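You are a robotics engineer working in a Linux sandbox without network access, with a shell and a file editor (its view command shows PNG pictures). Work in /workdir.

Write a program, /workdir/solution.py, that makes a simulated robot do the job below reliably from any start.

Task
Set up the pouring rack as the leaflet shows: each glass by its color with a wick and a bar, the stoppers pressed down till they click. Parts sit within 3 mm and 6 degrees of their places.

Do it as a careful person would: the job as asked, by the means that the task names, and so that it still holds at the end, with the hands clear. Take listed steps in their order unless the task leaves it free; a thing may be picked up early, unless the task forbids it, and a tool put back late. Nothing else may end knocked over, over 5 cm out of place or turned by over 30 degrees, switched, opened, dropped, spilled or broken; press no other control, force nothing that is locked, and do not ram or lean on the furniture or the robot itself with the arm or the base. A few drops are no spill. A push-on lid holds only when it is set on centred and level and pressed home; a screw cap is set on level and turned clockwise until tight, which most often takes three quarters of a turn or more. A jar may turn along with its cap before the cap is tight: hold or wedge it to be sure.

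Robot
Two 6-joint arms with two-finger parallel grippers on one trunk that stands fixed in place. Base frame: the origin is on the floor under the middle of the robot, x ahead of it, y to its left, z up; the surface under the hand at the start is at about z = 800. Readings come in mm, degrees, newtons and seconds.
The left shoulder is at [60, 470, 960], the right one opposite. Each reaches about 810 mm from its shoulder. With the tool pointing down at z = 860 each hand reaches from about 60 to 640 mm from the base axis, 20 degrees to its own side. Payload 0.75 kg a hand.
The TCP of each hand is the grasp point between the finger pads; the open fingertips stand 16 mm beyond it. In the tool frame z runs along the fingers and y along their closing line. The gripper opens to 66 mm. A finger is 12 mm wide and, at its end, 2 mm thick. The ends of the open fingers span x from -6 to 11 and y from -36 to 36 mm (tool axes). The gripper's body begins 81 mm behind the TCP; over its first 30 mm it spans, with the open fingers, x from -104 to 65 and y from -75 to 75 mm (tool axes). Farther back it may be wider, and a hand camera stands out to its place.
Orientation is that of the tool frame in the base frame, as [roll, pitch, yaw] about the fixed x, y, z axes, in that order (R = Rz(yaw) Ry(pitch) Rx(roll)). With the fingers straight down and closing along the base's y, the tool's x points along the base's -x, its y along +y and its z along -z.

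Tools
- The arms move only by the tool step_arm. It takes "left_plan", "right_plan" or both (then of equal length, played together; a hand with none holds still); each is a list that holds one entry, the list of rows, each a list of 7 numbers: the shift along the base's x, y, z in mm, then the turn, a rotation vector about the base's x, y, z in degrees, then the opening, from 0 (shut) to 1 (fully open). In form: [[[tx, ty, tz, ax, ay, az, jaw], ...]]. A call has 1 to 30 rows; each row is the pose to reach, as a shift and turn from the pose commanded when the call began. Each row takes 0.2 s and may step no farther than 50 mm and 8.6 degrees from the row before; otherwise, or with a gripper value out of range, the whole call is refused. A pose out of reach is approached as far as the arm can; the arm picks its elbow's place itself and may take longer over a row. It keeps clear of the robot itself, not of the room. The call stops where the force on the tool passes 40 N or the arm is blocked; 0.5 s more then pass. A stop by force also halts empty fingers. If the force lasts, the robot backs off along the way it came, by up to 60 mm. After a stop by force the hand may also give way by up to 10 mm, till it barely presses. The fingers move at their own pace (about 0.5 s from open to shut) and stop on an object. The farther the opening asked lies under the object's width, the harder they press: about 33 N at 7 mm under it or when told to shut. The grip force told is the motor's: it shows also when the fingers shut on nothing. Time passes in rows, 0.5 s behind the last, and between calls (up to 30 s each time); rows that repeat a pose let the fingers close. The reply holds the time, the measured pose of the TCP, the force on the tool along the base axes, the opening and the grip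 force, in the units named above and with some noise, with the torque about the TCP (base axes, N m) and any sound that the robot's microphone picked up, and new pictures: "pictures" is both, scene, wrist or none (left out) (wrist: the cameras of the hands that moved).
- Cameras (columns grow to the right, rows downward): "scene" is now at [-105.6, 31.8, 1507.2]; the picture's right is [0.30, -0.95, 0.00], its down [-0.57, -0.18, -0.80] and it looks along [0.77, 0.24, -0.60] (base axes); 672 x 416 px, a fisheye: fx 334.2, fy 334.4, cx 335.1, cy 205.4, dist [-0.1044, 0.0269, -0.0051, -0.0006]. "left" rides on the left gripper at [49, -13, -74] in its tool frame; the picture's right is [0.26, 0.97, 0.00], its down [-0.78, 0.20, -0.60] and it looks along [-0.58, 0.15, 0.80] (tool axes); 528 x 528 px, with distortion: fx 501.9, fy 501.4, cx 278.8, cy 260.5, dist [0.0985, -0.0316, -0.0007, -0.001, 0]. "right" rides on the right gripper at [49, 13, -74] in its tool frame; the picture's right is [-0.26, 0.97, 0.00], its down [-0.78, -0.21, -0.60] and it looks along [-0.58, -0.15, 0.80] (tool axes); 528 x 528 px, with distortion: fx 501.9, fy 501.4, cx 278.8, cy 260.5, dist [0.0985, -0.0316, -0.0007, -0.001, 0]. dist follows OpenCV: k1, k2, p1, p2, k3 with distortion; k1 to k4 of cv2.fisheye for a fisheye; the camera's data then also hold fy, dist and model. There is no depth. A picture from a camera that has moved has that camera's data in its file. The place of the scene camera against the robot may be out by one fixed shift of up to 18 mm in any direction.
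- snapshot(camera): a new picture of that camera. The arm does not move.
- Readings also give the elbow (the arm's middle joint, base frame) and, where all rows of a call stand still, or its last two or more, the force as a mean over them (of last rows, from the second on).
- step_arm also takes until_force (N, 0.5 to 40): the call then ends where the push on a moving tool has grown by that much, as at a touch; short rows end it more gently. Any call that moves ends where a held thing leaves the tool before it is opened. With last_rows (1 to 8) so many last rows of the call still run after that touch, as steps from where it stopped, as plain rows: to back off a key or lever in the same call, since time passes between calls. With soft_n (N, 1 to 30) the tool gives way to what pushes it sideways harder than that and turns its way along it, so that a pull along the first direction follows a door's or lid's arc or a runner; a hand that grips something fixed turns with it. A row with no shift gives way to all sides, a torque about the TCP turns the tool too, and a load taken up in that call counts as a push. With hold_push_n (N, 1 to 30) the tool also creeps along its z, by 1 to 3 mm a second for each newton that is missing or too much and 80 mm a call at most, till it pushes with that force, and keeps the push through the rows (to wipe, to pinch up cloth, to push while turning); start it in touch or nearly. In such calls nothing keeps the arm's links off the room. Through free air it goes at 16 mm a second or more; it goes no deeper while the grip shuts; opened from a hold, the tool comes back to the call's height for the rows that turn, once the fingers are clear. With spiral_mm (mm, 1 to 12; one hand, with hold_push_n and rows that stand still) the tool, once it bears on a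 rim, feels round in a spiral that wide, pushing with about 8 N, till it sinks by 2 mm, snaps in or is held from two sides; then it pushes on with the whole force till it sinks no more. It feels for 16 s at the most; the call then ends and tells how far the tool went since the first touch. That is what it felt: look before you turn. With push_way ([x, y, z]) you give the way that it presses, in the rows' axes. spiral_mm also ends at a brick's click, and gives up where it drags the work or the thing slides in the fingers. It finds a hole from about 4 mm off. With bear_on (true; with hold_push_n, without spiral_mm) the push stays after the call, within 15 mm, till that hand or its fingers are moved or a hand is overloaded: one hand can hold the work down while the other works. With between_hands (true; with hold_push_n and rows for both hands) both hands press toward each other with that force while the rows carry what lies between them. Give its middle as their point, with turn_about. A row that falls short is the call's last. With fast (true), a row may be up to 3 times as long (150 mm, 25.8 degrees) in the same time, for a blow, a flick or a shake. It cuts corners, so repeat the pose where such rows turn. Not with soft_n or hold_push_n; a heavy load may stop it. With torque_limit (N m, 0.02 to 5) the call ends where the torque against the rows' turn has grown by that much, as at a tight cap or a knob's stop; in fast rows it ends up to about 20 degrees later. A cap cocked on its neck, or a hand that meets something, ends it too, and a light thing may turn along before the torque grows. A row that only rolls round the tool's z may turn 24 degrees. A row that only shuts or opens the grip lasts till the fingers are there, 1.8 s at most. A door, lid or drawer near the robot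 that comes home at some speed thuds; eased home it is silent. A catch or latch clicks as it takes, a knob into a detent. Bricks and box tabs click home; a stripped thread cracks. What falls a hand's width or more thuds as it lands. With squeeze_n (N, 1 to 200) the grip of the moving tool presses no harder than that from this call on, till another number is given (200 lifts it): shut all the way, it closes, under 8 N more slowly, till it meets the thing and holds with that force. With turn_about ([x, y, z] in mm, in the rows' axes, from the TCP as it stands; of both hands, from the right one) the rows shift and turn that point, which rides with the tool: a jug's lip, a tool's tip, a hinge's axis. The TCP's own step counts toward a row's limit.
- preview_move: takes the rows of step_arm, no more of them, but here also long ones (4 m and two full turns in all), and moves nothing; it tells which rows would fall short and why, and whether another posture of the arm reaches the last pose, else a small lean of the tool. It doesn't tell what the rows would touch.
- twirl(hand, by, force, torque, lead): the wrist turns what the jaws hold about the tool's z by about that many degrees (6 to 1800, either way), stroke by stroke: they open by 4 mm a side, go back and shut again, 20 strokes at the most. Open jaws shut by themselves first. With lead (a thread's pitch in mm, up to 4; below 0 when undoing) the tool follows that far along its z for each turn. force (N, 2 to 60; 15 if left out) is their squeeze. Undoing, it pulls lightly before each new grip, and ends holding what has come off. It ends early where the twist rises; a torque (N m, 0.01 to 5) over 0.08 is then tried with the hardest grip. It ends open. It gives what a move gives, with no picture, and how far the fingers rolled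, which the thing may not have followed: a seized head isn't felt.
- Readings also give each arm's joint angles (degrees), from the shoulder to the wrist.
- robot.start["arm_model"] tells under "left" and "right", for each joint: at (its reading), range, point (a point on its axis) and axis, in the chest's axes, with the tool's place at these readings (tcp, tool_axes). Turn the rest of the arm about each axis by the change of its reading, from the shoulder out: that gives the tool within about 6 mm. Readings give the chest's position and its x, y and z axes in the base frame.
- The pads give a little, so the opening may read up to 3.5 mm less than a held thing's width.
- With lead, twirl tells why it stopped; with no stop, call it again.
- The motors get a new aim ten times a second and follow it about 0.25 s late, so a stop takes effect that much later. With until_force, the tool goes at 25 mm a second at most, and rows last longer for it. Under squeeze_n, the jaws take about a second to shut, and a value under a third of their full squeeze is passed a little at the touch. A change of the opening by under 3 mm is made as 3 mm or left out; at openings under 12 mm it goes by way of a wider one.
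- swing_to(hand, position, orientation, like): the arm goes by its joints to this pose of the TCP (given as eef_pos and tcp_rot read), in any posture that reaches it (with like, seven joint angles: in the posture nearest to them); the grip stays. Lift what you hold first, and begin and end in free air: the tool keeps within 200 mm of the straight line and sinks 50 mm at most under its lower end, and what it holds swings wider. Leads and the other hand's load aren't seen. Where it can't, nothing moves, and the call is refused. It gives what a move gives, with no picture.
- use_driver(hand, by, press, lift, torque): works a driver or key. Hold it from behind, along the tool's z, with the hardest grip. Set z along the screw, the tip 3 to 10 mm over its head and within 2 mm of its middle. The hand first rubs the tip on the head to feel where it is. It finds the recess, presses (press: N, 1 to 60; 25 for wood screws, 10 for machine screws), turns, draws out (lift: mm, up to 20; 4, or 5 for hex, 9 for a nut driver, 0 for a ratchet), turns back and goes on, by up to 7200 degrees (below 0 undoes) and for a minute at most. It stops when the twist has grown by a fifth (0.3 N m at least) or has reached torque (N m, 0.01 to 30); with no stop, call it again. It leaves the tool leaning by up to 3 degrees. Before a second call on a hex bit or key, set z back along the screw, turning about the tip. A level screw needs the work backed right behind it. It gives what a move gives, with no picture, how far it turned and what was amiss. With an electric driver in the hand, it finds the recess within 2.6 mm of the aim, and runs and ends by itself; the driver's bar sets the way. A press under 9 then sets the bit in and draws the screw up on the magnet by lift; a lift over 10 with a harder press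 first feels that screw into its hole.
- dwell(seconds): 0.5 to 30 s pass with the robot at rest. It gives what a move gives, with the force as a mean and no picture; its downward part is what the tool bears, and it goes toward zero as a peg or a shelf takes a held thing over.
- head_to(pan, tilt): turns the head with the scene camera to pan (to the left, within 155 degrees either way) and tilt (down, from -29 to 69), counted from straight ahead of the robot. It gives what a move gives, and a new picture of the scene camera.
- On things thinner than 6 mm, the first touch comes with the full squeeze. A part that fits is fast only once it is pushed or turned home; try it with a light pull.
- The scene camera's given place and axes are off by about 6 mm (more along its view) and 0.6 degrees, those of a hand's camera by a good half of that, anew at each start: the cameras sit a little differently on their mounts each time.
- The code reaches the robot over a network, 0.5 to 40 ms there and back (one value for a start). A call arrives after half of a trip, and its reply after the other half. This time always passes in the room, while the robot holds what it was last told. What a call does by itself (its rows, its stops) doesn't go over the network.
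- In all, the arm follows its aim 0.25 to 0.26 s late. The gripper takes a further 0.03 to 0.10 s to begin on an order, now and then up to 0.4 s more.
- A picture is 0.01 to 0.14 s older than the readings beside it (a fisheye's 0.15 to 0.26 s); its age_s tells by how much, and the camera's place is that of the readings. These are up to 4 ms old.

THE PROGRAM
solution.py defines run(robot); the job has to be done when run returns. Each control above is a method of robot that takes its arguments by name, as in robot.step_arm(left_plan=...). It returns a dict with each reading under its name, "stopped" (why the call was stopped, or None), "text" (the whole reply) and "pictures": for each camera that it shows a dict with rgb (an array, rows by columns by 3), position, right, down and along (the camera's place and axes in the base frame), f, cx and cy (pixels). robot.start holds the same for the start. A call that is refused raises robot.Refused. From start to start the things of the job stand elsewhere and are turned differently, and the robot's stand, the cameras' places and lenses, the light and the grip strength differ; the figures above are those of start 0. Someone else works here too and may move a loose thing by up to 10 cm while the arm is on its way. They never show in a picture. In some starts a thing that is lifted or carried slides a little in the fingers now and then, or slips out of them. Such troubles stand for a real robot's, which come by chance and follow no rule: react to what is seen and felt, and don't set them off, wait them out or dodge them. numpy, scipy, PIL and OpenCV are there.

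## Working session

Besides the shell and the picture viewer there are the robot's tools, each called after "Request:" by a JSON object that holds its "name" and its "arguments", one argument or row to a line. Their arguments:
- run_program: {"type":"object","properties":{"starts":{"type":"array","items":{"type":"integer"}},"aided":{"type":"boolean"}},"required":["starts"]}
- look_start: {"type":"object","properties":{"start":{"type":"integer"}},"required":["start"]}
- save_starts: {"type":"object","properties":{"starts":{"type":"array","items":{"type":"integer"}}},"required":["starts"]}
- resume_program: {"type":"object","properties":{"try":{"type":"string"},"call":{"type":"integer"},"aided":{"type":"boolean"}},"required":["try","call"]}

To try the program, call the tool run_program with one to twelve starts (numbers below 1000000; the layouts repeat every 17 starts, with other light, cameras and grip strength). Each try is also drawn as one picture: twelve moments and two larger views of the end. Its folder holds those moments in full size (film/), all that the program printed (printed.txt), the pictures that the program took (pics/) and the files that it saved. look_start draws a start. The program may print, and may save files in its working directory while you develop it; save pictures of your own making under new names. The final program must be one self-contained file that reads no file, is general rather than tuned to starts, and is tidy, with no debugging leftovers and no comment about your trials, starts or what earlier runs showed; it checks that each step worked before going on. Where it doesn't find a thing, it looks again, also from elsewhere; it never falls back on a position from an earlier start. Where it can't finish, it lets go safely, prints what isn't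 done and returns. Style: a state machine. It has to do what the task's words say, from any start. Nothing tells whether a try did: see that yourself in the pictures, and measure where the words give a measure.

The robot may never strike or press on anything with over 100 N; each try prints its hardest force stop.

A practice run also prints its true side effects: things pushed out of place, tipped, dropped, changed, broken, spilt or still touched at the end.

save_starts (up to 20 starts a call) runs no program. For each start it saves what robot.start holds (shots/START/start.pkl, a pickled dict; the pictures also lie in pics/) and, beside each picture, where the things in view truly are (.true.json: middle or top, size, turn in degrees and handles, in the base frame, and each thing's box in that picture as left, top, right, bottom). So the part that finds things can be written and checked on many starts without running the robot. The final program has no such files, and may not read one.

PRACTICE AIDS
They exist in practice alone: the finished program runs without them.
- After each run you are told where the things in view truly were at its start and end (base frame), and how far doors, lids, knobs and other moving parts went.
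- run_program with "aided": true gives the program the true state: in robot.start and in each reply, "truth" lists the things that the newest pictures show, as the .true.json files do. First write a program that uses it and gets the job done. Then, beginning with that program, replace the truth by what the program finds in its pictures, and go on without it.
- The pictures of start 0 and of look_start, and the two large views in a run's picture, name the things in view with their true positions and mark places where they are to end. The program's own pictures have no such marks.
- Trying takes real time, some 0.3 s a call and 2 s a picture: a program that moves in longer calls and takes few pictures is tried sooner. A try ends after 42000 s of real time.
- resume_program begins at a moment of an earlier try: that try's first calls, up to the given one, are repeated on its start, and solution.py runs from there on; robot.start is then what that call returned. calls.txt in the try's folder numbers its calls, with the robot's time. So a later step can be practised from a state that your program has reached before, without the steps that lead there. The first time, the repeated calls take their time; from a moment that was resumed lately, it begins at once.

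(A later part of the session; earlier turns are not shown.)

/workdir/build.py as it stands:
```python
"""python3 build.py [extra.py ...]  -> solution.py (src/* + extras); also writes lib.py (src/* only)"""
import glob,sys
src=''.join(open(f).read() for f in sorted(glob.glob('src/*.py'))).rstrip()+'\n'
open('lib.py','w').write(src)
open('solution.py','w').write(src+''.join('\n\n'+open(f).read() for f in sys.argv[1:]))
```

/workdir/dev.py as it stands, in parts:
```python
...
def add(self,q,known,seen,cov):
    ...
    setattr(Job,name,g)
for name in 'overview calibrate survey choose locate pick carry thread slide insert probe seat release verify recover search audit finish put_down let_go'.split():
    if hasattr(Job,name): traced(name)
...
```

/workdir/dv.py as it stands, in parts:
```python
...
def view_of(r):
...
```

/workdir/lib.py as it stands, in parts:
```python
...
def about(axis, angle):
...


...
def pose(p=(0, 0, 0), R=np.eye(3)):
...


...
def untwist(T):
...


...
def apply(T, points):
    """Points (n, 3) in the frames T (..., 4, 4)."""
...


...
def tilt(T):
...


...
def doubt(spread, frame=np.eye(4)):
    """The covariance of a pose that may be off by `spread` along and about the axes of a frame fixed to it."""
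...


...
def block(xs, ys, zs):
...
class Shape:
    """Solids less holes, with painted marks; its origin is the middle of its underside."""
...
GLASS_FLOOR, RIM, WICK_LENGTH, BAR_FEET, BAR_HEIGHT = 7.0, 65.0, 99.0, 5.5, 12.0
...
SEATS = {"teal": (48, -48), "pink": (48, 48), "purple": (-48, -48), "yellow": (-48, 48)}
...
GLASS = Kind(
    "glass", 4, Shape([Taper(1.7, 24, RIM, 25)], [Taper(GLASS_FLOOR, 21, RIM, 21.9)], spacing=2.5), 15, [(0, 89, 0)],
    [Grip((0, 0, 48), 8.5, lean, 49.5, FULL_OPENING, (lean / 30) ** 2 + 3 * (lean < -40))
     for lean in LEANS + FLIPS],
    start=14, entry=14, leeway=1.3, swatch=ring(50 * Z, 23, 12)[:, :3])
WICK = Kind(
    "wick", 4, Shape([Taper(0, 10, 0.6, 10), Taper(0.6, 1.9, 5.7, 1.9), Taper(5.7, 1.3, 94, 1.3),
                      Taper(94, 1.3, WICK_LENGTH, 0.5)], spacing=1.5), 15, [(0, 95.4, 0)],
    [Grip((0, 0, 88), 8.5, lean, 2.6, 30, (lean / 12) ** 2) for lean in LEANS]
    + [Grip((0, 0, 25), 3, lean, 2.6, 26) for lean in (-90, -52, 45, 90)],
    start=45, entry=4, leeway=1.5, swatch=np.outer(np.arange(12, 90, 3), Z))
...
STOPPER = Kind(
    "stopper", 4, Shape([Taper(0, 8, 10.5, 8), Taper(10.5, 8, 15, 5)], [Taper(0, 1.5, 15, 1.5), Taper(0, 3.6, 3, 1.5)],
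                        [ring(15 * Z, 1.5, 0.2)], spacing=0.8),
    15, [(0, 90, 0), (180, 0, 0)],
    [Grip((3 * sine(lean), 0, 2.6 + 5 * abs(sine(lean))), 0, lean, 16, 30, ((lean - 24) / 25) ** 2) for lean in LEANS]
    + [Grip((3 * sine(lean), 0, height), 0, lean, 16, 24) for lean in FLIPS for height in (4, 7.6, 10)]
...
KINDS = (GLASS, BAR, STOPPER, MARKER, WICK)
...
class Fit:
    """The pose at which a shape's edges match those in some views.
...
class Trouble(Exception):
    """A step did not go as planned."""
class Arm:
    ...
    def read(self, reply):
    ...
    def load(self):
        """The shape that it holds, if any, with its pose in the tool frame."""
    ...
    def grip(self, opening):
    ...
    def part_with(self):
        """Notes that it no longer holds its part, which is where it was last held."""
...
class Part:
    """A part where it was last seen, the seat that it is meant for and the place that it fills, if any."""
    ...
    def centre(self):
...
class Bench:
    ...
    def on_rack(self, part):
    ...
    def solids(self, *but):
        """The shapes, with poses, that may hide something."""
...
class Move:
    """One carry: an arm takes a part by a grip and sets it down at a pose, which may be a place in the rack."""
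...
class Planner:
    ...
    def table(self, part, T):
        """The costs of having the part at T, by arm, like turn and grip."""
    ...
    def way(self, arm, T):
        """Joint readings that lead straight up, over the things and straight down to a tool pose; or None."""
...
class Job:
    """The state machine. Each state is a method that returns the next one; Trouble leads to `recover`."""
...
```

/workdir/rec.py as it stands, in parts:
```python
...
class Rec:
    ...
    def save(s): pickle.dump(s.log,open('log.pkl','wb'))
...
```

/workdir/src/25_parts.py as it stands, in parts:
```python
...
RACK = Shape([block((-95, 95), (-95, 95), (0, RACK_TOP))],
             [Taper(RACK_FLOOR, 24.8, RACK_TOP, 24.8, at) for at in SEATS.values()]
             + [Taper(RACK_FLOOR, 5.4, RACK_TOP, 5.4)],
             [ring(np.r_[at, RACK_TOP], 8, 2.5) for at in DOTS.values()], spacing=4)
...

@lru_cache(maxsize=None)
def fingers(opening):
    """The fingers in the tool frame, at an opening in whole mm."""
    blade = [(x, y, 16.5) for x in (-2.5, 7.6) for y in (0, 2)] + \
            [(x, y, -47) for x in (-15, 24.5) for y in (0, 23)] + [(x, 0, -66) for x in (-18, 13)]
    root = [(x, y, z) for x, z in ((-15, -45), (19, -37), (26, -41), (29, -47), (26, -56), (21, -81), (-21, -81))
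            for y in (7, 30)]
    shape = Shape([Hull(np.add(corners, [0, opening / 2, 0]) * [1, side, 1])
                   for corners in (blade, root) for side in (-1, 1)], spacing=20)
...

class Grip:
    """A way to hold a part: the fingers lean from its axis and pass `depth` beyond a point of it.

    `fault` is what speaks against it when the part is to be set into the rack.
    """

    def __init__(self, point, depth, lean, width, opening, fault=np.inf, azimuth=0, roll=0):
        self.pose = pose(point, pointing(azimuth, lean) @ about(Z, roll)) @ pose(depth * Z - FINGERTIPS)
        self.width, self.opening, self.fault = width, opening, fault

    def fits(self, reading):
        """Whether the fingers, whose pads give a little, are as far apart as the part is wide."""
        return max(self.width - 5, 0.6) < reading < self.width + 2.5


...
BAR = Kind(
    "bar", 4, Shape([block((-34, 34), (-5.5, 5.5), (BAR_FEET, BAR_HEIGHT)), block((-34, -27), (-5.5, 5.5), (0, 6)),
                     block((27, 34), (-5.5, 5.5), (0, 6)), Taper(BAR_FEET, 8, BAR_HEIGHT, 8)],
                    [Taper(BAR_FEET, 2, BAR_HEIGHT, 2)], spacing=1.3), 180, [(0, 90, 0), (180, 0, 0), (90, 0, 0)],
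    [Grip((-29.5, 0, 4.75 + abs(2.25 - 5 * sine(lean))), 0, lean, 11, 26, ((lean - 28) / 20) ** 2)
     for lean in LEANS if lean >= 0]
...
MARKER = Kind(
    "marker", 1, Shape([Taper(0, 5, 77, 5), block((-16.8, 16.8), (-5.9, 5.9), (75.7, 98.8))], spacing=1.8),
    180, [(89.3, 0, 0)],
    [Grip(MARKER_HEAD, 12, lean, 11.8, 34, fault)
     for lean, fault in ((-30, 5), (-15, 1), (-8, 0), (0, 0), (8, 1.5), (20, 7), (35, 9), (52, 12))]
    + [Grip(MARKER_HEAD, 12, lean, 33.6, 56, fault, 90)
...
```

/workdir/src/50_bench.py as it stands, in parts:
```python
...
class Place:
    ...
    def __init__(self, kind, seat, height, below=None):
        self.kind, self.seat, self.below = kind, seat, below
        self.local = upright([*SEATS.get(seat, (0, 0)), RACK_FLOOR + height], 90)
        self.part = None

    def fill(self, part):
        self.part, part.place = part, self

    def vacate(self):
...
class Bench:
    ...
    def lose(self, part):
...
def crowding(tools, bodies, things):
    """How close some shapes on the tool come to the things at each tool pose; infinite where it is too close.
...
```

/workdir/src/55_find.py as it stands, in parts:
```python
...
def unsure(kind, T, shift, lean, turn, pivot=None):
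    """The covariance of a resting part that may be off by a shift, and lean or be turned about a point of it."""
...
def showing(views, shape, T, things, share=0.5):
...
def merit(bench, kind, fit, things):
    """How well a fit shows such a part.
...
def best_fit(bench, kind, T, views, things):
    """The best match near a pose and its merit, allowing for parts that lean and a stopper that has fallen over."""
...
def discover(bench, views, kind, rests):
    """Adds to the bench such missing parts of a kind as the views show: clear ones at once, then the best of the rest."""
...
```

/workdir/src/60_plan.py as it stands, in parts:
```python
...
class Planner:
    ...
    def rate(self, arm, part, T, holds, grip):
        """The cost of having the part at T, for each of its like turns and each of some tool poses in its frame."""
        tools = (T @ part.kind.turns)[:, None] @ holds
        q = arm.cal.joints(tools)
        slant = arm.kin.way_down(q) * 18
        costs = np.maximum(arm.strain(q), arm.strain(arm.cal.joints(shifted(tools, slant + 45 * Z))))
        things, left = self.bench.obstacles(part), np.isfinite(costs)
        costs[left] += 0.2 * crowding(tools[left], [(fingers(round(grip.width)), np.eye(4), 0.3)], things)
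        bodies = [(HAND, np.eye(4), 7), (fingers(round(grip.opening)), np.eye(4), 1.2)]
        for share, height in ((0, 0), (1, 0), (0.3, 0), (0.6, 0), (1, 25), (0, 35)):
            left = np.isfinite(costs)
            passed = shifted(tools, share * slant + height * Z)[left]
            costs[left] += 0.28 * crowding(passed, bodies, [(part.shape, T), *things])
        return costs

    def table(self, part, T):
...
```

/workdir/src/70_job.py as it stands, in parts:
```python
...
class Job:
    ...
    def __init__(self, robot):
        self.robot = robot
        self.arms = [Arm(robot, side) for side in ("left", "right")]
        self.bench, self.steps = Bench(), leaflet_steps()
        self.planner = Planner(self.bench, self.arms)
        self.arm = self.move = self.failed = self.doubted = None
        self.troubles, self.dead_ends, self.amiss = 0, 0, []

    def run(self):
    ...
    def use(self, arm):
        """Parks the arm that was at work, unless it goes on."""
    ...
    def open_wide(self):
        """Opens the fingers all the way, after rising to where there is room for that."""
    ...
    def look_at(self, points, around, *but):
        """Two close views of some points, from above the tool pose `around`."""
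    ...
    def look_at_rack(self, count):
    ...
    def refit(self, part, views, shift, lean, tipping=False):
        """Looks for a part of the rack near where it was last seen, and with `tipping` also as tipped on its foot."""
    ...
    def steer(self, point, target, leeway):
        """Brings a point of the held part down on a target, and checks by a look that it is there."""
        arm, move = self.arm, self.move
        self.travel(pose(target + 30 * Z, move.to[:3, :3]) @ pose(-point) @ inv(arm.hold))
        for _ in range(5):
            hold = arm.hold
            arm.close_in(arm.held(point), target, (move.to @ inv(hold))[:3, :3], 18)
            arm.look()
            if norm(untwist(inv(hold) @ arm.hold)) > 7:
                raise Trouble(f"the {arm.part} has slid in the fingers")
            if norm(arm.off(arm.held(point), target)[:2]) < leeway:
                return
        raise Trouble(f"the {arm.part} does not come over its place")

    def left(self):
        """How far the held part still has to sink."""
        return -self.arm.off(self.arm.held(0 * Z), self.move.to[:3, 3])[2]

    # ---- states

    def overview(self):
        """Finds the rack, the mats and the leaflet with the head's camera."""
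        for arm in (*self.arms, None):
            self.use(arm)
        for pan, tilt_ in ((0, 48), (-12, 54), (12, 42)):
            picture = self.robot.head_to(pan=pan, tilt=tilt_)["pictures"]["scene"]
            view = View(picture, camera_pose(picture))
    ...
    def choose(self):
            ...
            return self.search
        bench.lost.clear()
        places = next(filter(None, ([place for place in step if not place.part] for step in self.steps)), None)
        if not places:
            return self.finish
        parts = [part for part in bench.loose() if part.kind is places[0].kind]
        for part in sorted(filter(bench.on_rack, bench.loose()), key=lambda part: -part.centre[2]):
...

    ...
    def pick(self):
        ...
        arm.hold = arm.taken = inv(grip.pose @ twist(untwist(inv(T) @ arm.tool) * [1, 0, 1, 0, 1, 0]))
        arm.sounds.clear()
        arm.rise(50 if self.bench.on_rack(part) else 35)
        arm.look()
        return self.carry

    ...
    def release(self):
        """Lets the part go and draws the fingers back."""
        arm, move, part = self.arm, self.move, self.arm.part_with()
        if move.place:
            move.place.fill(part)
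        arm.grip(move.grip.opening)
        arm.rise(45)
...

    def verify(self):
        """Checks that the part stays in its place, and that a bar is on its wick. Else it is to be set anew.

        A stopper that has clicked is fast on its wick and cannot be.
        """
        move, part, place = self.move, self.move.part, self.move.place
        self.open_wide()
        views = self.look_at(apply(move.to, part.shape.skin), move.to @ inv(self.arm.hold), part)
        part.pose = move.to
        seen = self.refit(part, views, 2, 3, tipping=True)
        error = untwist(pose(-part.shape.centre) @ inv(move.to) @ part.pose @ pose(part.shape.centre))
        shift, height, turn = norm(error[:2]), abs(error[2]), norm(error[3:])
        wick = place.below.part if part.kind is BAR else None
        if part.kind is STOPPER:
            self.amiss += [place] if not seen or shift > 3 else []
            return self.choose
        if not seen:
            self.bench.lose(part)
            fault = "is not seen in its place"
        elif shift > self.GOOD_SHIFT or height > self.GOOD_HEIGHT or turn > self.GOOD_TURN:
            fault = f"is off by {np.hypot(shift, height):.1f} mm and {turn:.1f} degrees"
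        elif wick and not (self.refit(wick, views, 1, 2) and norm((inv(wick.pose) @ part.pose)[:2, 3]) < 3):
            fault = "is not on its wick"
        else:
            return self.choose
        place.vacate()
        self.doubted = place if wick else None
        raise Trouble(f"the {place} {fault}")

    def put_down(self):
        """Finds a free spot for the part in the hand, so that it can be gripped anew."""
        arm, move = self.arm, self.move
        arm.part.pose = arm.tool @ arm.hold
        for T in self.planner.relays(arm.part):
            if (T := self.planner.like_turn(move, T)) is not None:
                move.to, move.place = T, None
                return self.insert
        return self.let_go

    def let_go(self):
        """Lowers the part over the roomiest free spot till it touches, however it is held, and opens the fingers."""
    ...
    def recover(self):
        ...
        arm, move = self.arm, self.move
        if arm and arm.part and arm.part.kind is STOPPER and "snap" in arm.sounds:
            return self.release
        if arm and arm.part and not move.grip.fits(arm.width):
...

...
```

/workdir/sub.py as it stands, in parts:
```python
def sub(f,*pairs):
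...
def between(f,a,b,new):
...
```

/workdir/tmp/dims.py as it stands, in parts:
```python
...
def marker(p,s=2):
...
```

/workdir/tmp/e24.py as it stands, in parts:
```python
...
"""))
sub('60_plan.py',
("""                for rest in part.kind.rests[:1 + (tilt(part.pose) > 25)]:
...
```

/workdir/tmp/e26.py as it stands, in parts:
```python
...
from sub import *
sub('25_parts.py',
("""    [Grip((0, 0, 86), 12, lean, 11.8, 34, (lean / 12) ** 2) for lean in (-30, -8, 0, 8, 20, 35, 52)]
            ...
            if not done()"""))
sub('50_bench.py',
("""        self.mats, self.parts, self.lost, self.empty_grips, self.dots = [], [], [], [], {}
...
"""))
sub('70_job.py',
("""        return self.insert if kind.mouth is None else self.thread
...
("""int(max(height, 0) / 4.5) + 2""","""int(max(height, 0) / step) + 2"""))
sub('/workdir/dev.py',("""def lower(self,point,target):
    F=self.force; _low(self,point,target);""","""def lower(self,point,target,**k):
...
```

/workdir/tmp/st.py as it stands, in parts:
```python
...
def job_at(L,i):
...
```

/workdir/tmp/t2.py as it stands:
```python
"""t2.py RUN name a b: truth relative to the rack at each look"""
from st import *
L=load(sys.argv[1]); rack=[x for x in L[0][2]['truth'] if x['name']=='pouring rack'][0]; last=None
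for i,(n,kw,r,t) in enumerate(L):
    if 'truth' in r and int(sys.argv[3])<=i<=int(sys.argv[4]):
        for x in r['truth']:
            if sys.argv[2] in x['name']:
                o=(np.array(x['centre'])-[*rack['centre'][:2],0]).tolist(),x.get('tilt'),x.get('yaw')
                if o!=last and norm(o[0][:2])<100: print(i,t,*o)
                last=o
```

View /workdir/tmp/a.png

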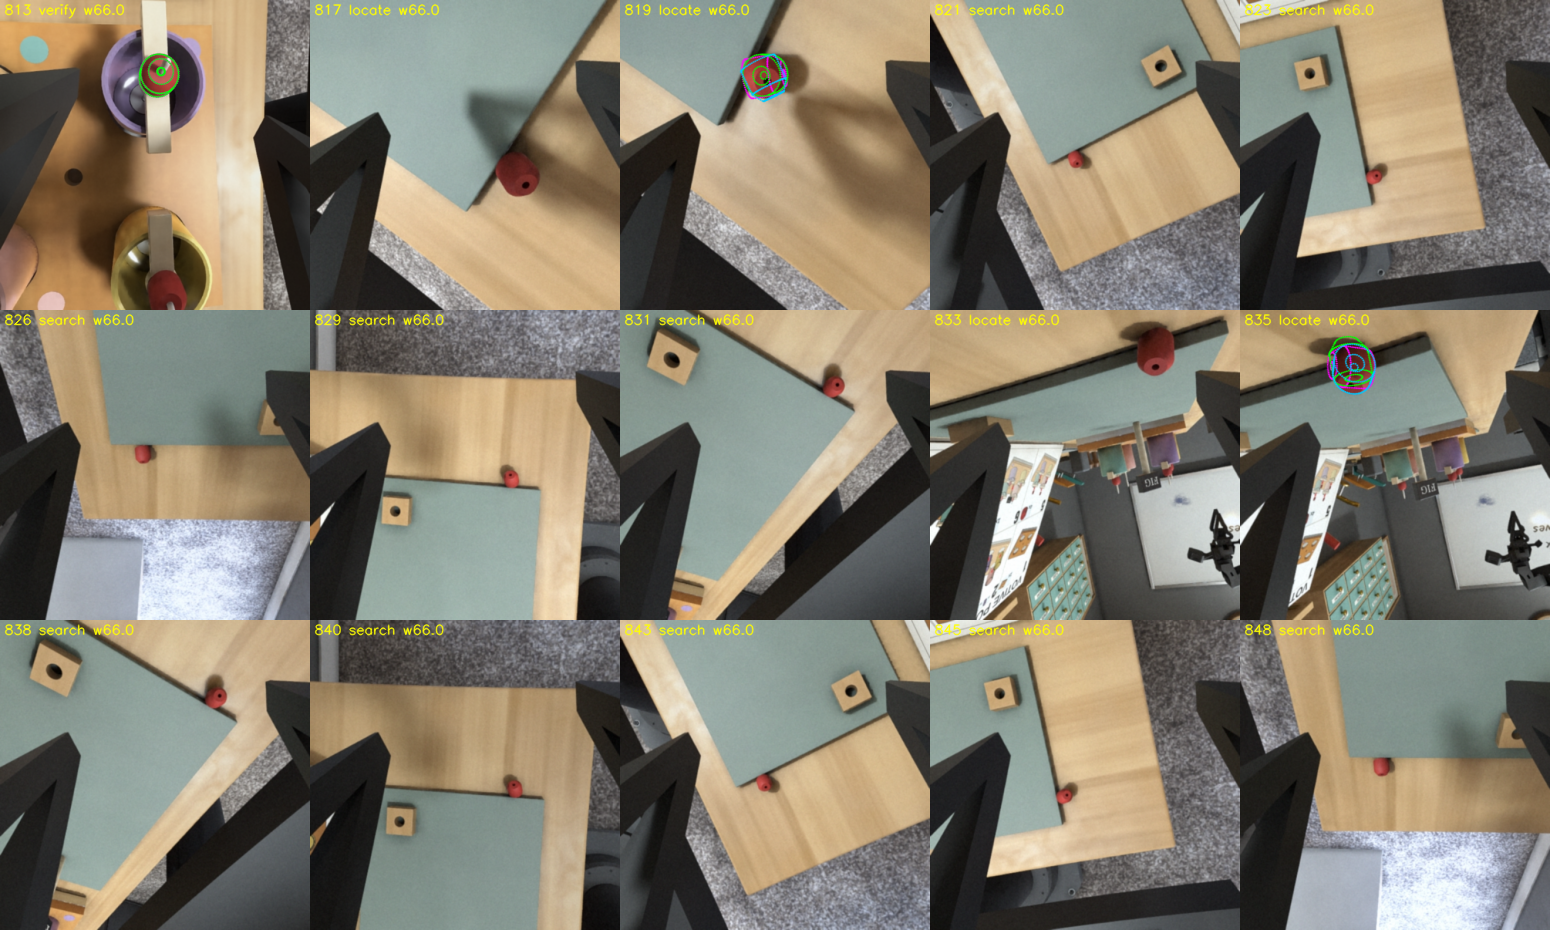

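```bash
cd /workdir; export OMP_NUM_THREADS=1 OPENBLAS_NUM_THREADS=1; cp -r src tmp/src_029; python3 - <<'E'
from sub import *
between('55_find.py','def best_fit(','def discover(','''def best_fit(bench, kind, T, views, things):
    """The best match near a pose and its merit, allowing for parts that lean and a stopper that rests in any way."""
    def best(guesses):
        fits = [Fit(kind.shape, guess, prior, views, things) for guess, prior in guesses]
        return max(fits, key=lambda fit: merit(bench, kind, fit, things))

    guesses = [(T, unsure(kind, T, 3, 5, 5))]
    if kind is GLASS:
        guesses.append((T, unsure(kind, T, 3, 12, 5, RIM * Z)))
    if kind is WICK and bench.on_rack(Part(kind, T)):
        guesses.append((T, unsure(kind, T, 3, 12, 5, 0 * Z)))
    fit = best(guesses)
    for tilts, lean in (((0, 90, 180), 3), ((0, 90, 180), 3), ((35, 65, 120, 148), 9)) * (kind is STOPPER):
        sure = merit(bench, kind, fit, things)
        if lean > 3 and not 0.45 < sure < 0.85:
            break
        turned = [pose(apply(fit.pose, kind.shape.centre[None])[0], about(Z, yaw) @ about(Y, angle)) @ pose(-kind.shape.centre)
                  for angle in tilts for yaw in range(0, 360, 45 if angle % 180 else 360)]
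        other = best((guess, unsure(kind, guess, 3, lean, 15)) for guess in turned)
        fit = other if merit(bench, kind, other, things) > sure + 0.05 * (lean > 3) else fit
    fit = Fit(kind.shape, fit.pose, unsure(kind, fit.pose, 1.5, 3, 5), views, things)
    return fit.pose, merit(bench, kind, fit, things) * (len(showing(views, kind.shape, fit.pose, things)) > 1)


''')
E
python3 build.py rec.py dev.py; cd tmp; cat b1.py; cat > s54.py <<'E'
from st import *
L=load('029_start54'); J=job_at(L,813); b=J.bench
p=[p for p in b.parts if p.kind is STOPPER and not p.place][0]; b.parts.remove(p)
for a,z in ((814,819),(820,831),(832,835),(836,848),(849,854),(868,873),(60,110)):
    views=showing([view_of(r) for n,kw,r,t in L[a:z+1] if 'cam' in r and t!='calibrate'],p.shape,p.pose,b.solids()); t=time.time()
    T,s=best_fit(b,STOPPER,p.pose,views,b.solids()); print(a,len(views),apply(T,p.shape.centre[None]).round(1),T[:3,2].round(2),tilt(T).round(),'%.2f'%s,'%.1fs'%(time.time()-t))
E
python3 s54.py
```

```text
"""b1.py RUNS: survey benchmark; merits of true and false candidates"""
from st import *
import lib,io
from multiprocessing import Pool
np.set_printoptions(precision=0)
def scene(run):
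    L=load(run); i=max(i for i,x in enumerate(L) if x[3]=='survey'); B=L[i][2]['bench']
    b=Bench(); b.rack,b.mats,b.leaflet=B['rack'],B['mats'],B['leaflet']
    views=views_of(L,'survey'); truth=[]; rack=[x for x in L[0][2]['truth'] if x['name']=='pouring rack'][0]
    G=b.rack@inv(upright([*rack['centre'][:2],800],rack['yaw']+round((heading(b.rack[:3,0])-rack['yaw'])/90)*90))
    for n,kw,r,t in L[:i+1]:
        if t=='survey':
            for x in r.get('truth',[]):
                k=x['name'].split()[-1]
                if k in KIND:
                    c=apply(G,np.array([x['centre']]))[0]
                    if not any(kk==k and norm(c-cc)<6 for kk,cc,_ in truth): truth.append((k,c,x['tilt']))
    b.dots={s:np.ones(3) for s in SEATS}
    return b,views,truth
def one(run):
    b,views,truth=scene(run); cand=[]; _bf=lib.best_fit
    def bf(bench,kind,T,seen,things):
        T,sure=_bf(bench,kind,T,seen,things); cand.append((kind,T,sure,len(seen))); return T,sure
    lib.best_fit=bf; t=time.process_time(); take_stock(b,views); lib.best_fit=_bf
    def true(kind,T): return [x for x in truth if x[0]==kind.name and norm((x[1]-apply(T,kind.shape.centre[None])[0])[:2])<12]
    out=f'{run[2:]} {len(views)}v {time.process_time()-t:.0f}s'
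    for kind in KINDS:
        got=[(p,[c for c in cand if c[1] is p.pose][0]) for p in b.parts if p.kind is kind]
        good=[c[2] for p,c in got if true(kind,p.pose)]; bad=[c[2] for c in cand if c[0] is kind and not true(kind,c[1])]
        out+=f' | {kind.name[0]} {min(good,default=0):.2f} {max(bad,default=0):.2f}'
        for p,c in got:
            if not true(kind,p.pose): out+=f' FALSE{p.centre}t{tilt(p.pose):.0f}v{c[3]}'
            elif kind is STOPPER and abs(tilt(p.pose)-true(kind,p.pose)[0][2])>30: out+=f' TILT{tilt(p.pose):.0f}'
        if len(good)<kind.count: out+=f' MISS{kind.count-len(good)}'
    return out
if __name__=='__main__':
    with Pool(2) as P:
        for o in P.imap(one,sys.argv[1:]): print(o,flush=True)
814 2 [[ 306.7 -436.1  810. ]] [ 0.13 -0.52  0.84] 33.0 0.90 3.8s
820 5 [[ 306.4 -435.3  810.4]] [ 0.12 -0.57  0.82] 35.0 0.80 6.3s
832 2 [[ 306.6 -436.7  810.1]] [ 0.13 -0.55  0.82] 34.0 0.94 3.6s
836 5 [[ 306.1 -435.5  810. ]] [ 0.13 -0.54  0.83] 34.0 0.80 6.2s
849 2 [[ 306.9 -437.   810.6]] [ 0.12 -0.55  0.82] 34.0 0.92 3.6s
868 2 [[ 306.7 -436.7  810.5]] [ 0.13 -0.56  0.82] 35.0 0.95 3.7s
60 6 [[ 306.  -435.6  810.3]] [ 0.1  -0.56  0.82] 35.0 0.87 6.8s
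```

```bash
cd /workdir/tmp; export OMP_NUM_THREADS=1 OPENBLAS_NUM_THREADS=1; time python3 b1.py $(ls ../runs | grep "^029_") 
```

```text
9_start39 24v 23s | g 0.89 0.00 | b 0.89 0.00 | s 1.00 0.00 | m 0.86 0.21 | w 0.83 0.00
9_start45 25v 33s | g 0.89 0.00 | b 0.85 0.00 | s 0.94 0.00 | m 0.00 0.48 MISS1 | w 0.83 0.00
9_start49 25v 50s | g 0.85 0.00 | b 0.84 0.45 | s 0.76 1.10 FALSE[ 329. -501.  807.]t1v3 MISS1 | m 1.03 0.00 | w 0.84 0.00
9_start54 25v 26s | g 0.93 0.00 | b 0.85 0.00 | s 0.88 0.00 | m 0.86 0.00 | w 0.80 0.00
9_start55 23v 26s | g 0.88 0.00 | b 0.92 0.00 | s 0.81 0.00 | m 0.98 0.00 | w 0.85 0.00
9_start56 26v 24s | g 0.88 0.00 | b 0.86 0.00 | s 0.99 0.00 | m 0.95 0.00 | w 0.85 0.00
9_start57 25v 48s | g 0.89 0.00 | b 0.92 0.00 | s 0.68 0.00 | m 0.89 0.00 | w 0.86 0.00
9_start58 24v 51s | g 0.75 0.32 | b 0.90 0.00 | s 0.76 0.00 | m 0.99 0.00 | w 0.73 0.04
9_start59 24v 24s | g 0.85 0.20 | b 0.89 0.00 | s 1.01 0.00 | m 1.00 0.00 | w 0.83 0.00
9_start60 23v 21s | g 0.90 0.00 | b 0.88 0.00 | s 1.00 0.00 | m 1.01 0.16 | w 0.81 0.00
9_start61 24v 69s | g 0.84 0.00 | b 0.86 0.00 | s 0.73 0.58 | m 0.90 0.00 | w 0.78 0.00
9_start62 25v 21s | g 0.89 0.00 | b 0.81 0.00 | s 0.88 0.00 | m 0.81 0.00 | w 0.88 0.00
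real	3m55.301s
user	6m59.076s
sys	0m9.015s
```

```bash
cd /workdir/tmp; export OMP_NUM_THREADS=1 OPENBLAS_NUM_THREADS=1; sed -n '/^locate@.* marker/,$p' ../runs/029_start61/trace.txt | grep -v "^     fit stopper" | cut -c1-150 | head -90; python3 t2.py 029_start61 marker 900 1090 | head -70
```

```text
locate@920 marker right w34 lean -15 from [ 443. -192.  858.] tilt 0.0 to [ 500. -280.  808.]
     fit marker 2 0.91/0.86 [0.8 -0.2 -0.8 -0.2 0.1 0.1]
pick@925
     fit marker 1 0.83/0.83 [-0.5 0.3 0.1 -0.2 0.5 -0.2]
   close_in off [-0.1 -0.4 -0.5] rot [0.2 -0.1 -0.6] F 1.83 q [ 41.  22.  92. -15.  55.  56.]
   hold@935 [-0.3 -0.1 0.4 0.5 1.6 -0.4] w 32.8 
carry@935
insert@935
   close_in off [0.8 0.4 1.3] rot [0.1 -0.2 -0.1] F 1.44 q [ 22.  20.  95.   8.  49. -27.]
   hold@941 [-0.2 -0.1 0.6 0.5 1.3 -0.5] w 32.8 
   lower off [-0.1 -0.4 -0.8] dF 0.0
seat@942
release@942
choose@944
locate@944 purple stopper right w16 lean 24 from [ 355. -155.  808.] tilt 5.0 to stopper of the purple seat
pick@950
   close_in off [0.2 -0.2 0.4] rot [0.3 -0.2 -0.2] F 1.65 q [ 38.  22. 113.  34.  35. 102.]
   hold@960 [0.4 -0.0 -0.8 0.0 -0.6 0.0] w 12.8 
carry@960
   hold@963 [0.4 -0.1 -0.8 -0.0 -0.4 -0.0] w 12.8 
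   hold@965 [0.4 -0.0 -0.8 0.0 -0.6 0.0] w 12.8 
     fit glass 2 0.94/0.91 [-0.1 0.5 -0.7 -0.0 0.0 -0.0]
     fit wick 2 0.72/0.64 [0.6 1.2 0.7 0.9 0.1 -0.0]
thread@965
   close_in off [0.7 0.7 0.9] rot [-0.2 -0.2 -0.0] F 1.86 q [41. 31. 71. 23. 75. 94.]
   hold@971 [0.4 0.0 -0.8 0.0 -0.3 0.0] w 12.8 
   lower off [0.5 -0.1 0.2] dF -0.1
slide@974
   close_in off [0.0 0.5 0.0] rot [0.1 0.1 0.4] F 1.4 q [41. 33. 74. 24. 71. 91.]
   lower off [-0.2 0.0 -1.1] dF 0.8
seat@979
   cmd@984 snap F 15.81
release@987
verify@989
choose@994
locate@994 marker right w34 lean 12 from [ 500. -280.  858.] tilt 1.0 to marker
     fit marker 2 0.82/0.76 [-1.2 -0.5 -0.0 0.9 -1.4 0.2]
pick@998
     fit marker 1 0.94/0.94 [0.1 -0.4 -0.9 -0.3 0.1 -0.2]
   close_in off [0.1 -0.0 0.3] rot [0.1 0.2 0.1] F 2.09 q [ 22.  21.  95.   5.  51. 154.]
   hold@1008 [-0.2 0.0 0.0 -0.0 -0.5 0.1] w 32.8 
carry@1008
   hold@1013 [-1.2 0.0 3.9 0.0 0.0 -0.0] w 32.8 SLIDE
   hold@1015 [-1.2 0.0 4.1 0.1 0.1 0.1] w 32.8 
     fit rack 2 0.73/0.68 [-0.3 -0.2 -0.1 0.0 -0.0 -0.1]
probe@1015
   close_in off [0.7 0.1 0.8] rot [0.3 0.1 -0.5] F 1.1 q [  54.   46.   46.  -11.   80. -127.]
   hold@1021 [-1.3 0.1 4.1 0.1 0.0 0.1] w 32.8 
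   lower off [-0.0 -0.7 1.1] dF 1.0
   lower off [-0.1 0.2 -0.7] dF -0.7
seat@1026
release@1026
verify@1028
     fit marker 2 0.73/0.67 [-4.7 -4.8 0.4 7.0 -5.5 -0.4]
     fit marker 2 0.73/0.67 [-4.7 -4.8 0.4 6.9 -5.5 -0.3]
TROUBLE verify 1033 the marker is off by 6.7 mm and 8.9 degrees
recover@1033
choose@1034
locate@1034 marker right w34 lean 19 from [428. -30. 866.] tilt 9.0 to marker
     fit marker 2 0.84/0.83 [-0.3 0.6 -2.0 0.3 -0.1 0.2]
pick@1038
     fit marker 1 0.94/0.94 [0.6 -0.5 1.1 0.1 -0.5 -0.3]
   close_in off [1.0 0.4 1.3] rot [-0.3 0.1 -0.4] F 1.76 q [  57.   34.   75.  -22.   52. -114.]
   hold@1048 [1.9 0.0 -1.2 -0.1 1.1 -0.0] w 32.8 
carry@1048
   hold@1050 [1.9 -0.0 -1.4 0.0 1.1 -0.0] w 32.8 
   hold@1052 [1.9 0.0 -1.5 0.0 1.1 -0.0] w 32.8 
     fit rack 2 0.79/0.78 [-1.4 -1.1 0.1 0.0 -0.0 -0.2]
probe@1052
   close_in off [-1.0 1.1 -0.4] rot [-0.1 -0.0 -0.4] F 1.53 q [  56.   42.   55.  -16.   72. -123.]
   hold@1058 [2.0 -0.0 -1.5 0.1 1.1 0.1] w 32.8 
   close_in off [0.4 1.0 0.6] rot [0.0 -0.1 -0.4] F 1.12 q [  56.   42.   56.  -16.   72. -123.]
   hold@1063 [1.9 -0.0 -1.4 0.1 1.1 0.1] w 32.8 
   close_in off [0.0 0.7 1.9] rot [0.0 0.0 0.5] F 1.84 q [  56.   42.   56.  -16.   71. -123.]
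   hold@1068 [2.0 -0.0 -1.5 -0.0 1.1 0.1] w 32.8 
   lower off [-0.6 0.7 0.1] dF 0.1
   lower off [-0.8 0.3 0.0] dF -0.1
seat@1073
release@1073
verify@1075
     fit marker 2 0.70/0.62 [0.2 0.9 -1.2 0.7 0.4 -0.4]
     fit marker 2 0.68/0.58 [0.7 0.3 -1.2 0.1 -0.1 -0.3]
choose@1080
finish@1080
1011 carry [-3.0, -69.0, 1048.0] 4 -102.0
1012 carry [3.0, -42.0, 901.0] 1 -86.0
1014 carry [-24.0, -2.0, 901.0] 1 -86.0
1016 probe [0.0, 2.0, 909.0] 0 -86.0
1017 probe [2.0, -2.0, 890.0] 0 -86.0
1018 probe [2.0, -1.0, 889.0] 1 -86.0
1019 probe [1.0, -2.0, 879.0] 0 -87.0
1020 probe [-1.0, 0.0, 879.0] 0 -87.0
1022 probe [0.0, 1.0, 878.0] 0 -87.0
1023 probe [0.0, 0.0, 872.0] 0 -86.0
1024 probe [0.0, 1.0, 870.0] 0 -86.0
1025 probe [0.0, 0.0, 866.0] 0 -86.0
1027 release [-4.0, -5.0, 865.0] 9 -86.0
1047 pick [-5.0, -5.0, 914.0] 10 -86.0
1049 carry [-1.0, -42.0, 931.0] 1 -86.0
1051 carry [-20.0, -3.0, 907.0] 1 -86.0
1053 probe [-2.0, 1.0, 911.0] 1 -86.0
1054 probe [0.0, -1.0, 891.0] 0 -86.0
1055 probe [1.0, -1.0, 888.0] 1 -86.0
1056 probe [0.0, -2.0, 883.0] 0 -87.0
1057 probe [0.0, -1.0, 881.0] 0 -87.0
1059 probe [0.0, 0.0, 893.0] 1 -86.0
1060 probe [0.0, -1.0, 885.0] 1 -86.0
1061 probe [-2.0, -2.0, 881.0] 1 -87.0
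1062 probe [-2.0, -2.0, 880.0] 1 -87.0
1064 probe [-2.0, 0.0, 893.0] 1 -86.0
1065 probe [-2.0, 0.0, 887.0] 1 -86.0
1066 probe [-1.0, 0.0, 883.0] 1 -86.0
1067 probe [-1.0, -1.0, 879.0] 1 -86.0
1069 probe [0.0, -1.0, 878.0] 1 -86.0
1070 probe [0.0, -1.0, 875.0] 1 -86.0
1071 probe [0.0, -2.0, 872.0] 1 -86.0
1072 probe [0.0, -1.0, 871.0] 1 -86.0
1073 probe [0.0, -1.0, 867.0] 1 -86.0
1074 release [0.0, -1.0, 865.0] 0 -86.0
1075 release [0.0, 0.0, 865.0] 0 -86.0
```

```bash
cd /workdir; export OMP_NUM_THREADS=1 OPENBLAS_NUM_THREADS=1; python3 - <<'E'
from sub import *
sub('25_parts.py',('''class Grip:
''','''@lru_cache(maxsize=None)
def knuckles(opening):
    """Room for the fingers' roots, which pass close by the parts in the rack when the hand is low."""
    return Shape([block((-27, 29), side * (opening / 2 + np.array([8, 31])), (-81, -44)) for side in (-1, 1)], spacing=12)


class Grip:
'''))
sub('60_plan.py',('''            costs[left] += 0.28 * crowding(passed, bodies, [(part.shape, T), *things])
''','''            costs[left] += 0.28 * crowding(passed, bodies, [(part.shape, T), *things])
            costs[left] += 0.28 * crowding(passed, [(knuckles(round(grip.opening)), np.eye(4), 4)], things)
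'''))
sub('50_bench.py',('''        self.part = None

    def fill(self, part):
        self.part, part.place = part, self
''','''        self.part = self.move = self.above = None
        if below:
            below.above = self

    @property
    def pinned(self):
        """Whether it is a bar's, and the stopper above has clicked."""
        return self.kind is BAR and self.above.part

    def fill(self, move):
        self.part, self.move, move.part.place = move.part, move, self
'''))
sub('70_job.py',
('''        self.troubles, self.dead_ends, self.amiss = 0, 0, []
''','''        self.troubles, self.dead_ends, self.inspected = 0, 0, False
        self.suspects, self.amiss = [], set()
'''),
('''        for _ in range(5):
            hold = arm.hold
''','''        for tries in range(5):
            hold = arm.hold
'''),
("target)[:2]) < leeway:\n                return\n","target)[:2]) < leeway + 0.15 * tries:\n                return\n"),
('''    # ---- states
''','''    def misfit(self, part, T):
        """How a part is off a pose, if by too much."""
        centre = pose(part.shape.centre)
        error = min(untwist(inv(T @ part.kind.turns @ centre) @ part.pose @ centre), key=lambda error: norm(error[3:]))
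        shift, height, turn = norm(error[:2]), abs(error[2]), norm(error[3:])
        if shift > self.GOOD_SHIFT or height > self.GOOD_HEIGHT or turn > self.GOOD_TURN:
            return f"is off by {np.hypot(shift, height):.1f} mm and {turn:.1f} degrees"

    # ---- states
'''),
('''        bench.lost.clear()
''','''        bench.lost.clear()
        if self.suspects:
            self.move = self.suspects.pop().move
            return self.verify
'''),
('''        if not places:
            return self.finish
''','''        if not places:
            return self.finish if self.inspected else self.inspect
'''),
('''        arm.sounds.clear()
''','''        arm.sounds.clear()
        if self.move.place and self.move.place.pinned:
            return self.slide
'''),
('''        arm, move, part = self.arm, self.move, self.arm.part_with()
        if move.place:
            move.place.fill(part)
''','''        arm, move, self.inspected = self.arm, self.move, False
        arm.part_with()
        if move.place:
            move.place.fill(move)
'''),
('''        if arm and arm.part and arm.part.kind is STOPPER and "snap" in arm.sounds:
''','''        if arm and arm.part and (arm.part.kind is STOPPER and "snap" in arm.sounds or move.place and move.place.pinned):
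'''))
between('70_job.py','    def verify(','    def put_down(','''    def verify(self):
        """Checks that the part stays in its place, and that a bar is on its wick. Else it is to be set anew.

        A stopper that has clicked is fast on its wick; the bar under it is then only lifted and centred.
        """
        move, part, place = self.move, self.move.part, self.move.place
        self.amiss.add(place)
        self.use(move.arm)
        self.open_wide()
        views = self.look_at(apply(move.to, part.shape.skin), move.to @ move.grip.pose, part)
        part.pose = move.to
        seen = self.refit(part, views, 2, 3, tipping=True)
        wick = place.below.part if part.kind is BAR and not place.pinned else None
        fault = self.misfit(part, move.to) if seen else "is not seen in its place"
        if wick and not fault and not (self.refit(wick, views, 1, 2) and norm((inv(wick.pose) @ part.pose)[:2, 3]) < 3):
            fault = "is not on its wick"
        if not fault or part.kind is STOPPER and seen:
            self.amiss.discard(place)
            return self.choose
        if part.kind is STOPPER or place.pinned:
            print(f"verify: the {place} {fault}")
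            move.turn, move.attempts = np.eye(4), move.attempts + 1
            cost = self.planner.rate(move.arm, part, part.pose, move.grip.pose[None], move.grip)[0, 0]
            return self.pick if seen and move.attempts < 5 and np.isfinite(cost) else self.choose
        if not seen:
            self.bench.lose(part)
        place.vacate()
        self.doubted = place if wick else None
        raise Trouble(f"the {place} {fault}")

    def inspect(self):
        """Looks over the finished rack, as a later step may have pushed a bar or the marker."""
        bench, self.inspected = self.bench, True
        self.open_wide()
        views = list(self.look_at_rack(4))
        for view in views:
            fit = Fit(RACK, bench.rack, doubt([2, 2, 2, 0.5, 0.5, 0.5]), [view], bench.solids(RACK))
            view.pose = bench.rack @ inv(fit.pose) @ view.pose
        for place in itertools.chain(*self.steps):
            if place.kind in (BAR, MARKER):
                if not self.refit(place.part, views, 3, 3, tipping=True) or self.misfit(place.part, bench.rack @ place.local):
                    self.suspects.append(place)
        return self.choose

''')
sub('/workdir/dev.py',("release verify recover","release verify inspect recover"))
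E
grep -n "above" src/70_job.py | head -20; python3 build.py rec.py dev.py; cd tmp; cat p1.py | head -30
```

```text
63:        """Two close views of some points, from above the tool pose `around`."""
193:        above = []
195:            above.append(place)
198:                while above:
199:                    above.pop().vacate()
273:        """Takes the part to above its place, and measures that anew by the rack or by the seat's glass."""
322:        """Brings the part to just above where it engages, and lowers it from there."""
362:            raise Trouble(f"the {arm.part} stops {self.left():.0f} mm above its place")
from st import *
for run in sys.argv[1:]:
    L=load(run); J=job_at(L,len(L)-1); b=J.bench; P=J.planner
    places=next(filter(None,([p for p in st if not p.part] for st in J.steps)))
    print(run,[str(p) for p in places],b.missing(),'rack',b.rack[:3,3])
    for p in b.loose(): print('   ',p,p.pose[:3,3].round(),'tilt',tilt(p.pose).round(),'yaw',heading(p.pose[:3,0]).round())
    for p in b.loose():
        if p.kind is places[0].kind:
            s=P.source(p); print(' source',s.min(1).round(1))
            for pl in places: print(' target',P.target(p,pl).round(1))
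            for T in P.relays(p): print('   relay',T[:3,3],round(tilt(T)),P.table(p,T).min((1,2)).round(1))
```

```bash
cd /workdir; export OMP_NUM_THREADS=1 OPENBLAS_NUM_THREADS=1; cat > exp_from.py <<'E'
# dev: go on from the recorded state of an earlier run (FROM=(run,call)), at a call where no part is held
def restore(J,L,i):
    b=J.bench; KIND={k.name:k for k in KINDS}
    for arm in J.arms:
        arm.cal.params=[r['cal'] for n,kw,r,t in L if 'cal' in r][-1][arm.side]
        arm.read([r for n,kw,r,t in L[:i+1] if arm.side+'_eef_pos' in r][-1]); arm.sounds=[]; arm.opening=min(66.0,round(arm.width))
    J.arm=[a for a in J.arms if a.side==[r['side'] for n,kw,r,t in L[:i+1] if 'side' in r][-1]][0]
    B=[r['bench'] for n,kw,r,t in L[:i+1] if 'bench' in r][-1]; b.rack,b.mats,b.leaflet=B['rack'],B['mats'],B['leaflet']
    b.dots=B.get('dots') or {s:np.ones(3) for s in SEATS}
    for (k,T,s),placed in zip(B['parts'],B['placed']):
        p=Part(KIND[k],T); p.seat=s; b.parts.append(p)
    for p,placed in sorted(zip(b.parts,B['placed']),key=lambda x:0):
        if placed:
            pl=min((pl for st in J.steps for pl in st if pl.kind is p.kind),key=lambda pl:norm((b.rack@pl.local-p.pose)[:3,3]))
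            to=b.rack@pl.local; c=J.planner.table(p,to)+np.array([g.fault for g in p.kind.grips]) if p.kind in (BAR,MARKER) else np.zeros((1,1,1))
            a,t,g=np.unravel_index(c.argmin(),c.shape)
            pl.fill(Move(J.arms[a],p,p.kind.grips[g],np.eye(4),to@p.kind.turns[t],pl))
class Live(Rec):
    def __init__(s,robot,L,i):
        s.robot=robot; s.Refused=robot.Refused; s.tag=''; s.old=[]; s.start=L[0][2]; s.log=list(L[:i+1])
def run(robot):
    global JOB
    L=pickle.load(open(f'/workdir/runs/{FROM[0]}/log.pkl','rb')); R=Live(robot,L,FROM[1]); JOB=Job(R); restore(JOB,L,FROM[1])
    JOB.overview=JOB.choose
    try: JOB.run()
    finally: R.save()
E
echo "FROM=('029_start55',1008)" > tmp/from.py; tail -5 runs/029_start55/trace.txt; tail -3 runs/029_start55/calls.txt; python3 build.py rec.py dev.py tmp/from.py exp_from.py
```

```text
verify@1002
     fit marker 2 0.80/0.79 [0.4 -0.3 -0.6 -0.7 0.0 0.7]
     fit marker 2 0.80/0.79 [0.4 -0.3 -0.5 -0.7 0.0 0.7]
choose@1007
finish@1007
1007 1603.3 s snapshot
1008 1608.0 s step_arm
1009 1612.0 s step_arm
```

```bash
cd /workdir; echo "FROM=('029_start55',1007)" > tmp/from.py; python3 build.py rec.py dev.py tmp/from.py exp_from.py
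```

```text
(no output)
```

Request:
{"name": "resume_program", "arguments": {
  "try": "029_start55",
  "call": 1007,
  "aided": true
}}

```text
start 55: the program ran to its end; ended at 1744 s after 82 calls; force stops 0; side effects: none; picture: runs/031_start55/film.png
truly, at the start (base frame, mm): pouring rack middle [430.0, -130.0, 814.0], turned -90.0 degrees; pink votive glass middle [491.0, 39.0, 841.0], turned -77.0 degrees; votive wick middle [357.0, 277.0, 857.0], turned -87.0 degrees; wick bar middle [474.0, -272.0, 811.0], turned -52.0 degrees; teal votive glass middle [502.0, 310.0, 841.0], turned 89.0 degrees; votive wick middle [361.0, 199.0, 857.0], turned -87.0 degrees; wick bar middle [475.0, -355.0, 814.0], turned 0.0 degrees; yellow votive glass middle [459.0, 126.0, 841.0], turned -87.0 degrees; votive wick middle [364.0, 121.0, 857.0], turned -87.0 degrees; wick bar middle [511.0, -424.0, 814.0], turned 137.0 degrees; purple votive glass middle [451.0, 220.0, 841.0], turned -106.0 degrees; votive wick middle [368.0, 43.0, 857.0], turned -87.0 degrees; wick bar middle [475.0, -475.0, 814.0], turned 0.0 degrees; scent marker middle [389.0, -431.0, 857.0], turned -38.0 degrees; wick stopper middle [337.0, -482.0, 815.0], turned 115.0 degrees; glass board middle [412.0, 162.0, 804.0], turned -87.0 degrees
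truly, at the end (base frame, mm): pouring rack middle [430.0, -130.0, 814.0], turned -90.0 degrees; pink votive glass middle [477.0, -81.0, 849.0], turned -107.0 degrees; votive wick middle [382.0, -81.0, 871.0], turned 120.0 degrees; wick bar middle [479.0, -82.0, 882.0], turned -91.0 degrees; teal votive glass middle [478.0, -179.0, 849.0], turned -150.0 degrees; votive wick middle [381.0, -178.0, 871.0], turned -39.0 degrees; wick bar middle [381.0, -178.0, 882.0], turned 89.0 degrees; yellow votive glass middle [383.0, -81.0, 849.0], turned -102.0 degrees; wick bar middle [478.0, -179.0, 882.0], turned 90.0 degrees; purple votive glass middle [381.0, -177.0, 849.0], turned -95.0 degrees; votive wick middle [478.0, -82.0, 873.0], turned -56.0 degrees; wick bar middle [382.0, -80.0, 882.0], turned -90.0 degrees; scent marker middle [430.0, -130.0, 865.0], turned -89.0 degrees; wick stopper middle [479.0, -81.0, 897.0], turned -143.0 degrees; wick stopper middle [381.0, -178.0, 896.0], turned 104.0 degrees; wick stopper middle [382.0, -81.0, 896.0], turned -97.0 degrees
verify: the bar of the purple seat is off by 8.0 mm and 6.4 degrees
verify: the bar of the pink seat is off by 3.3 mm and 1.2 degrees
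The rack is set up.
```

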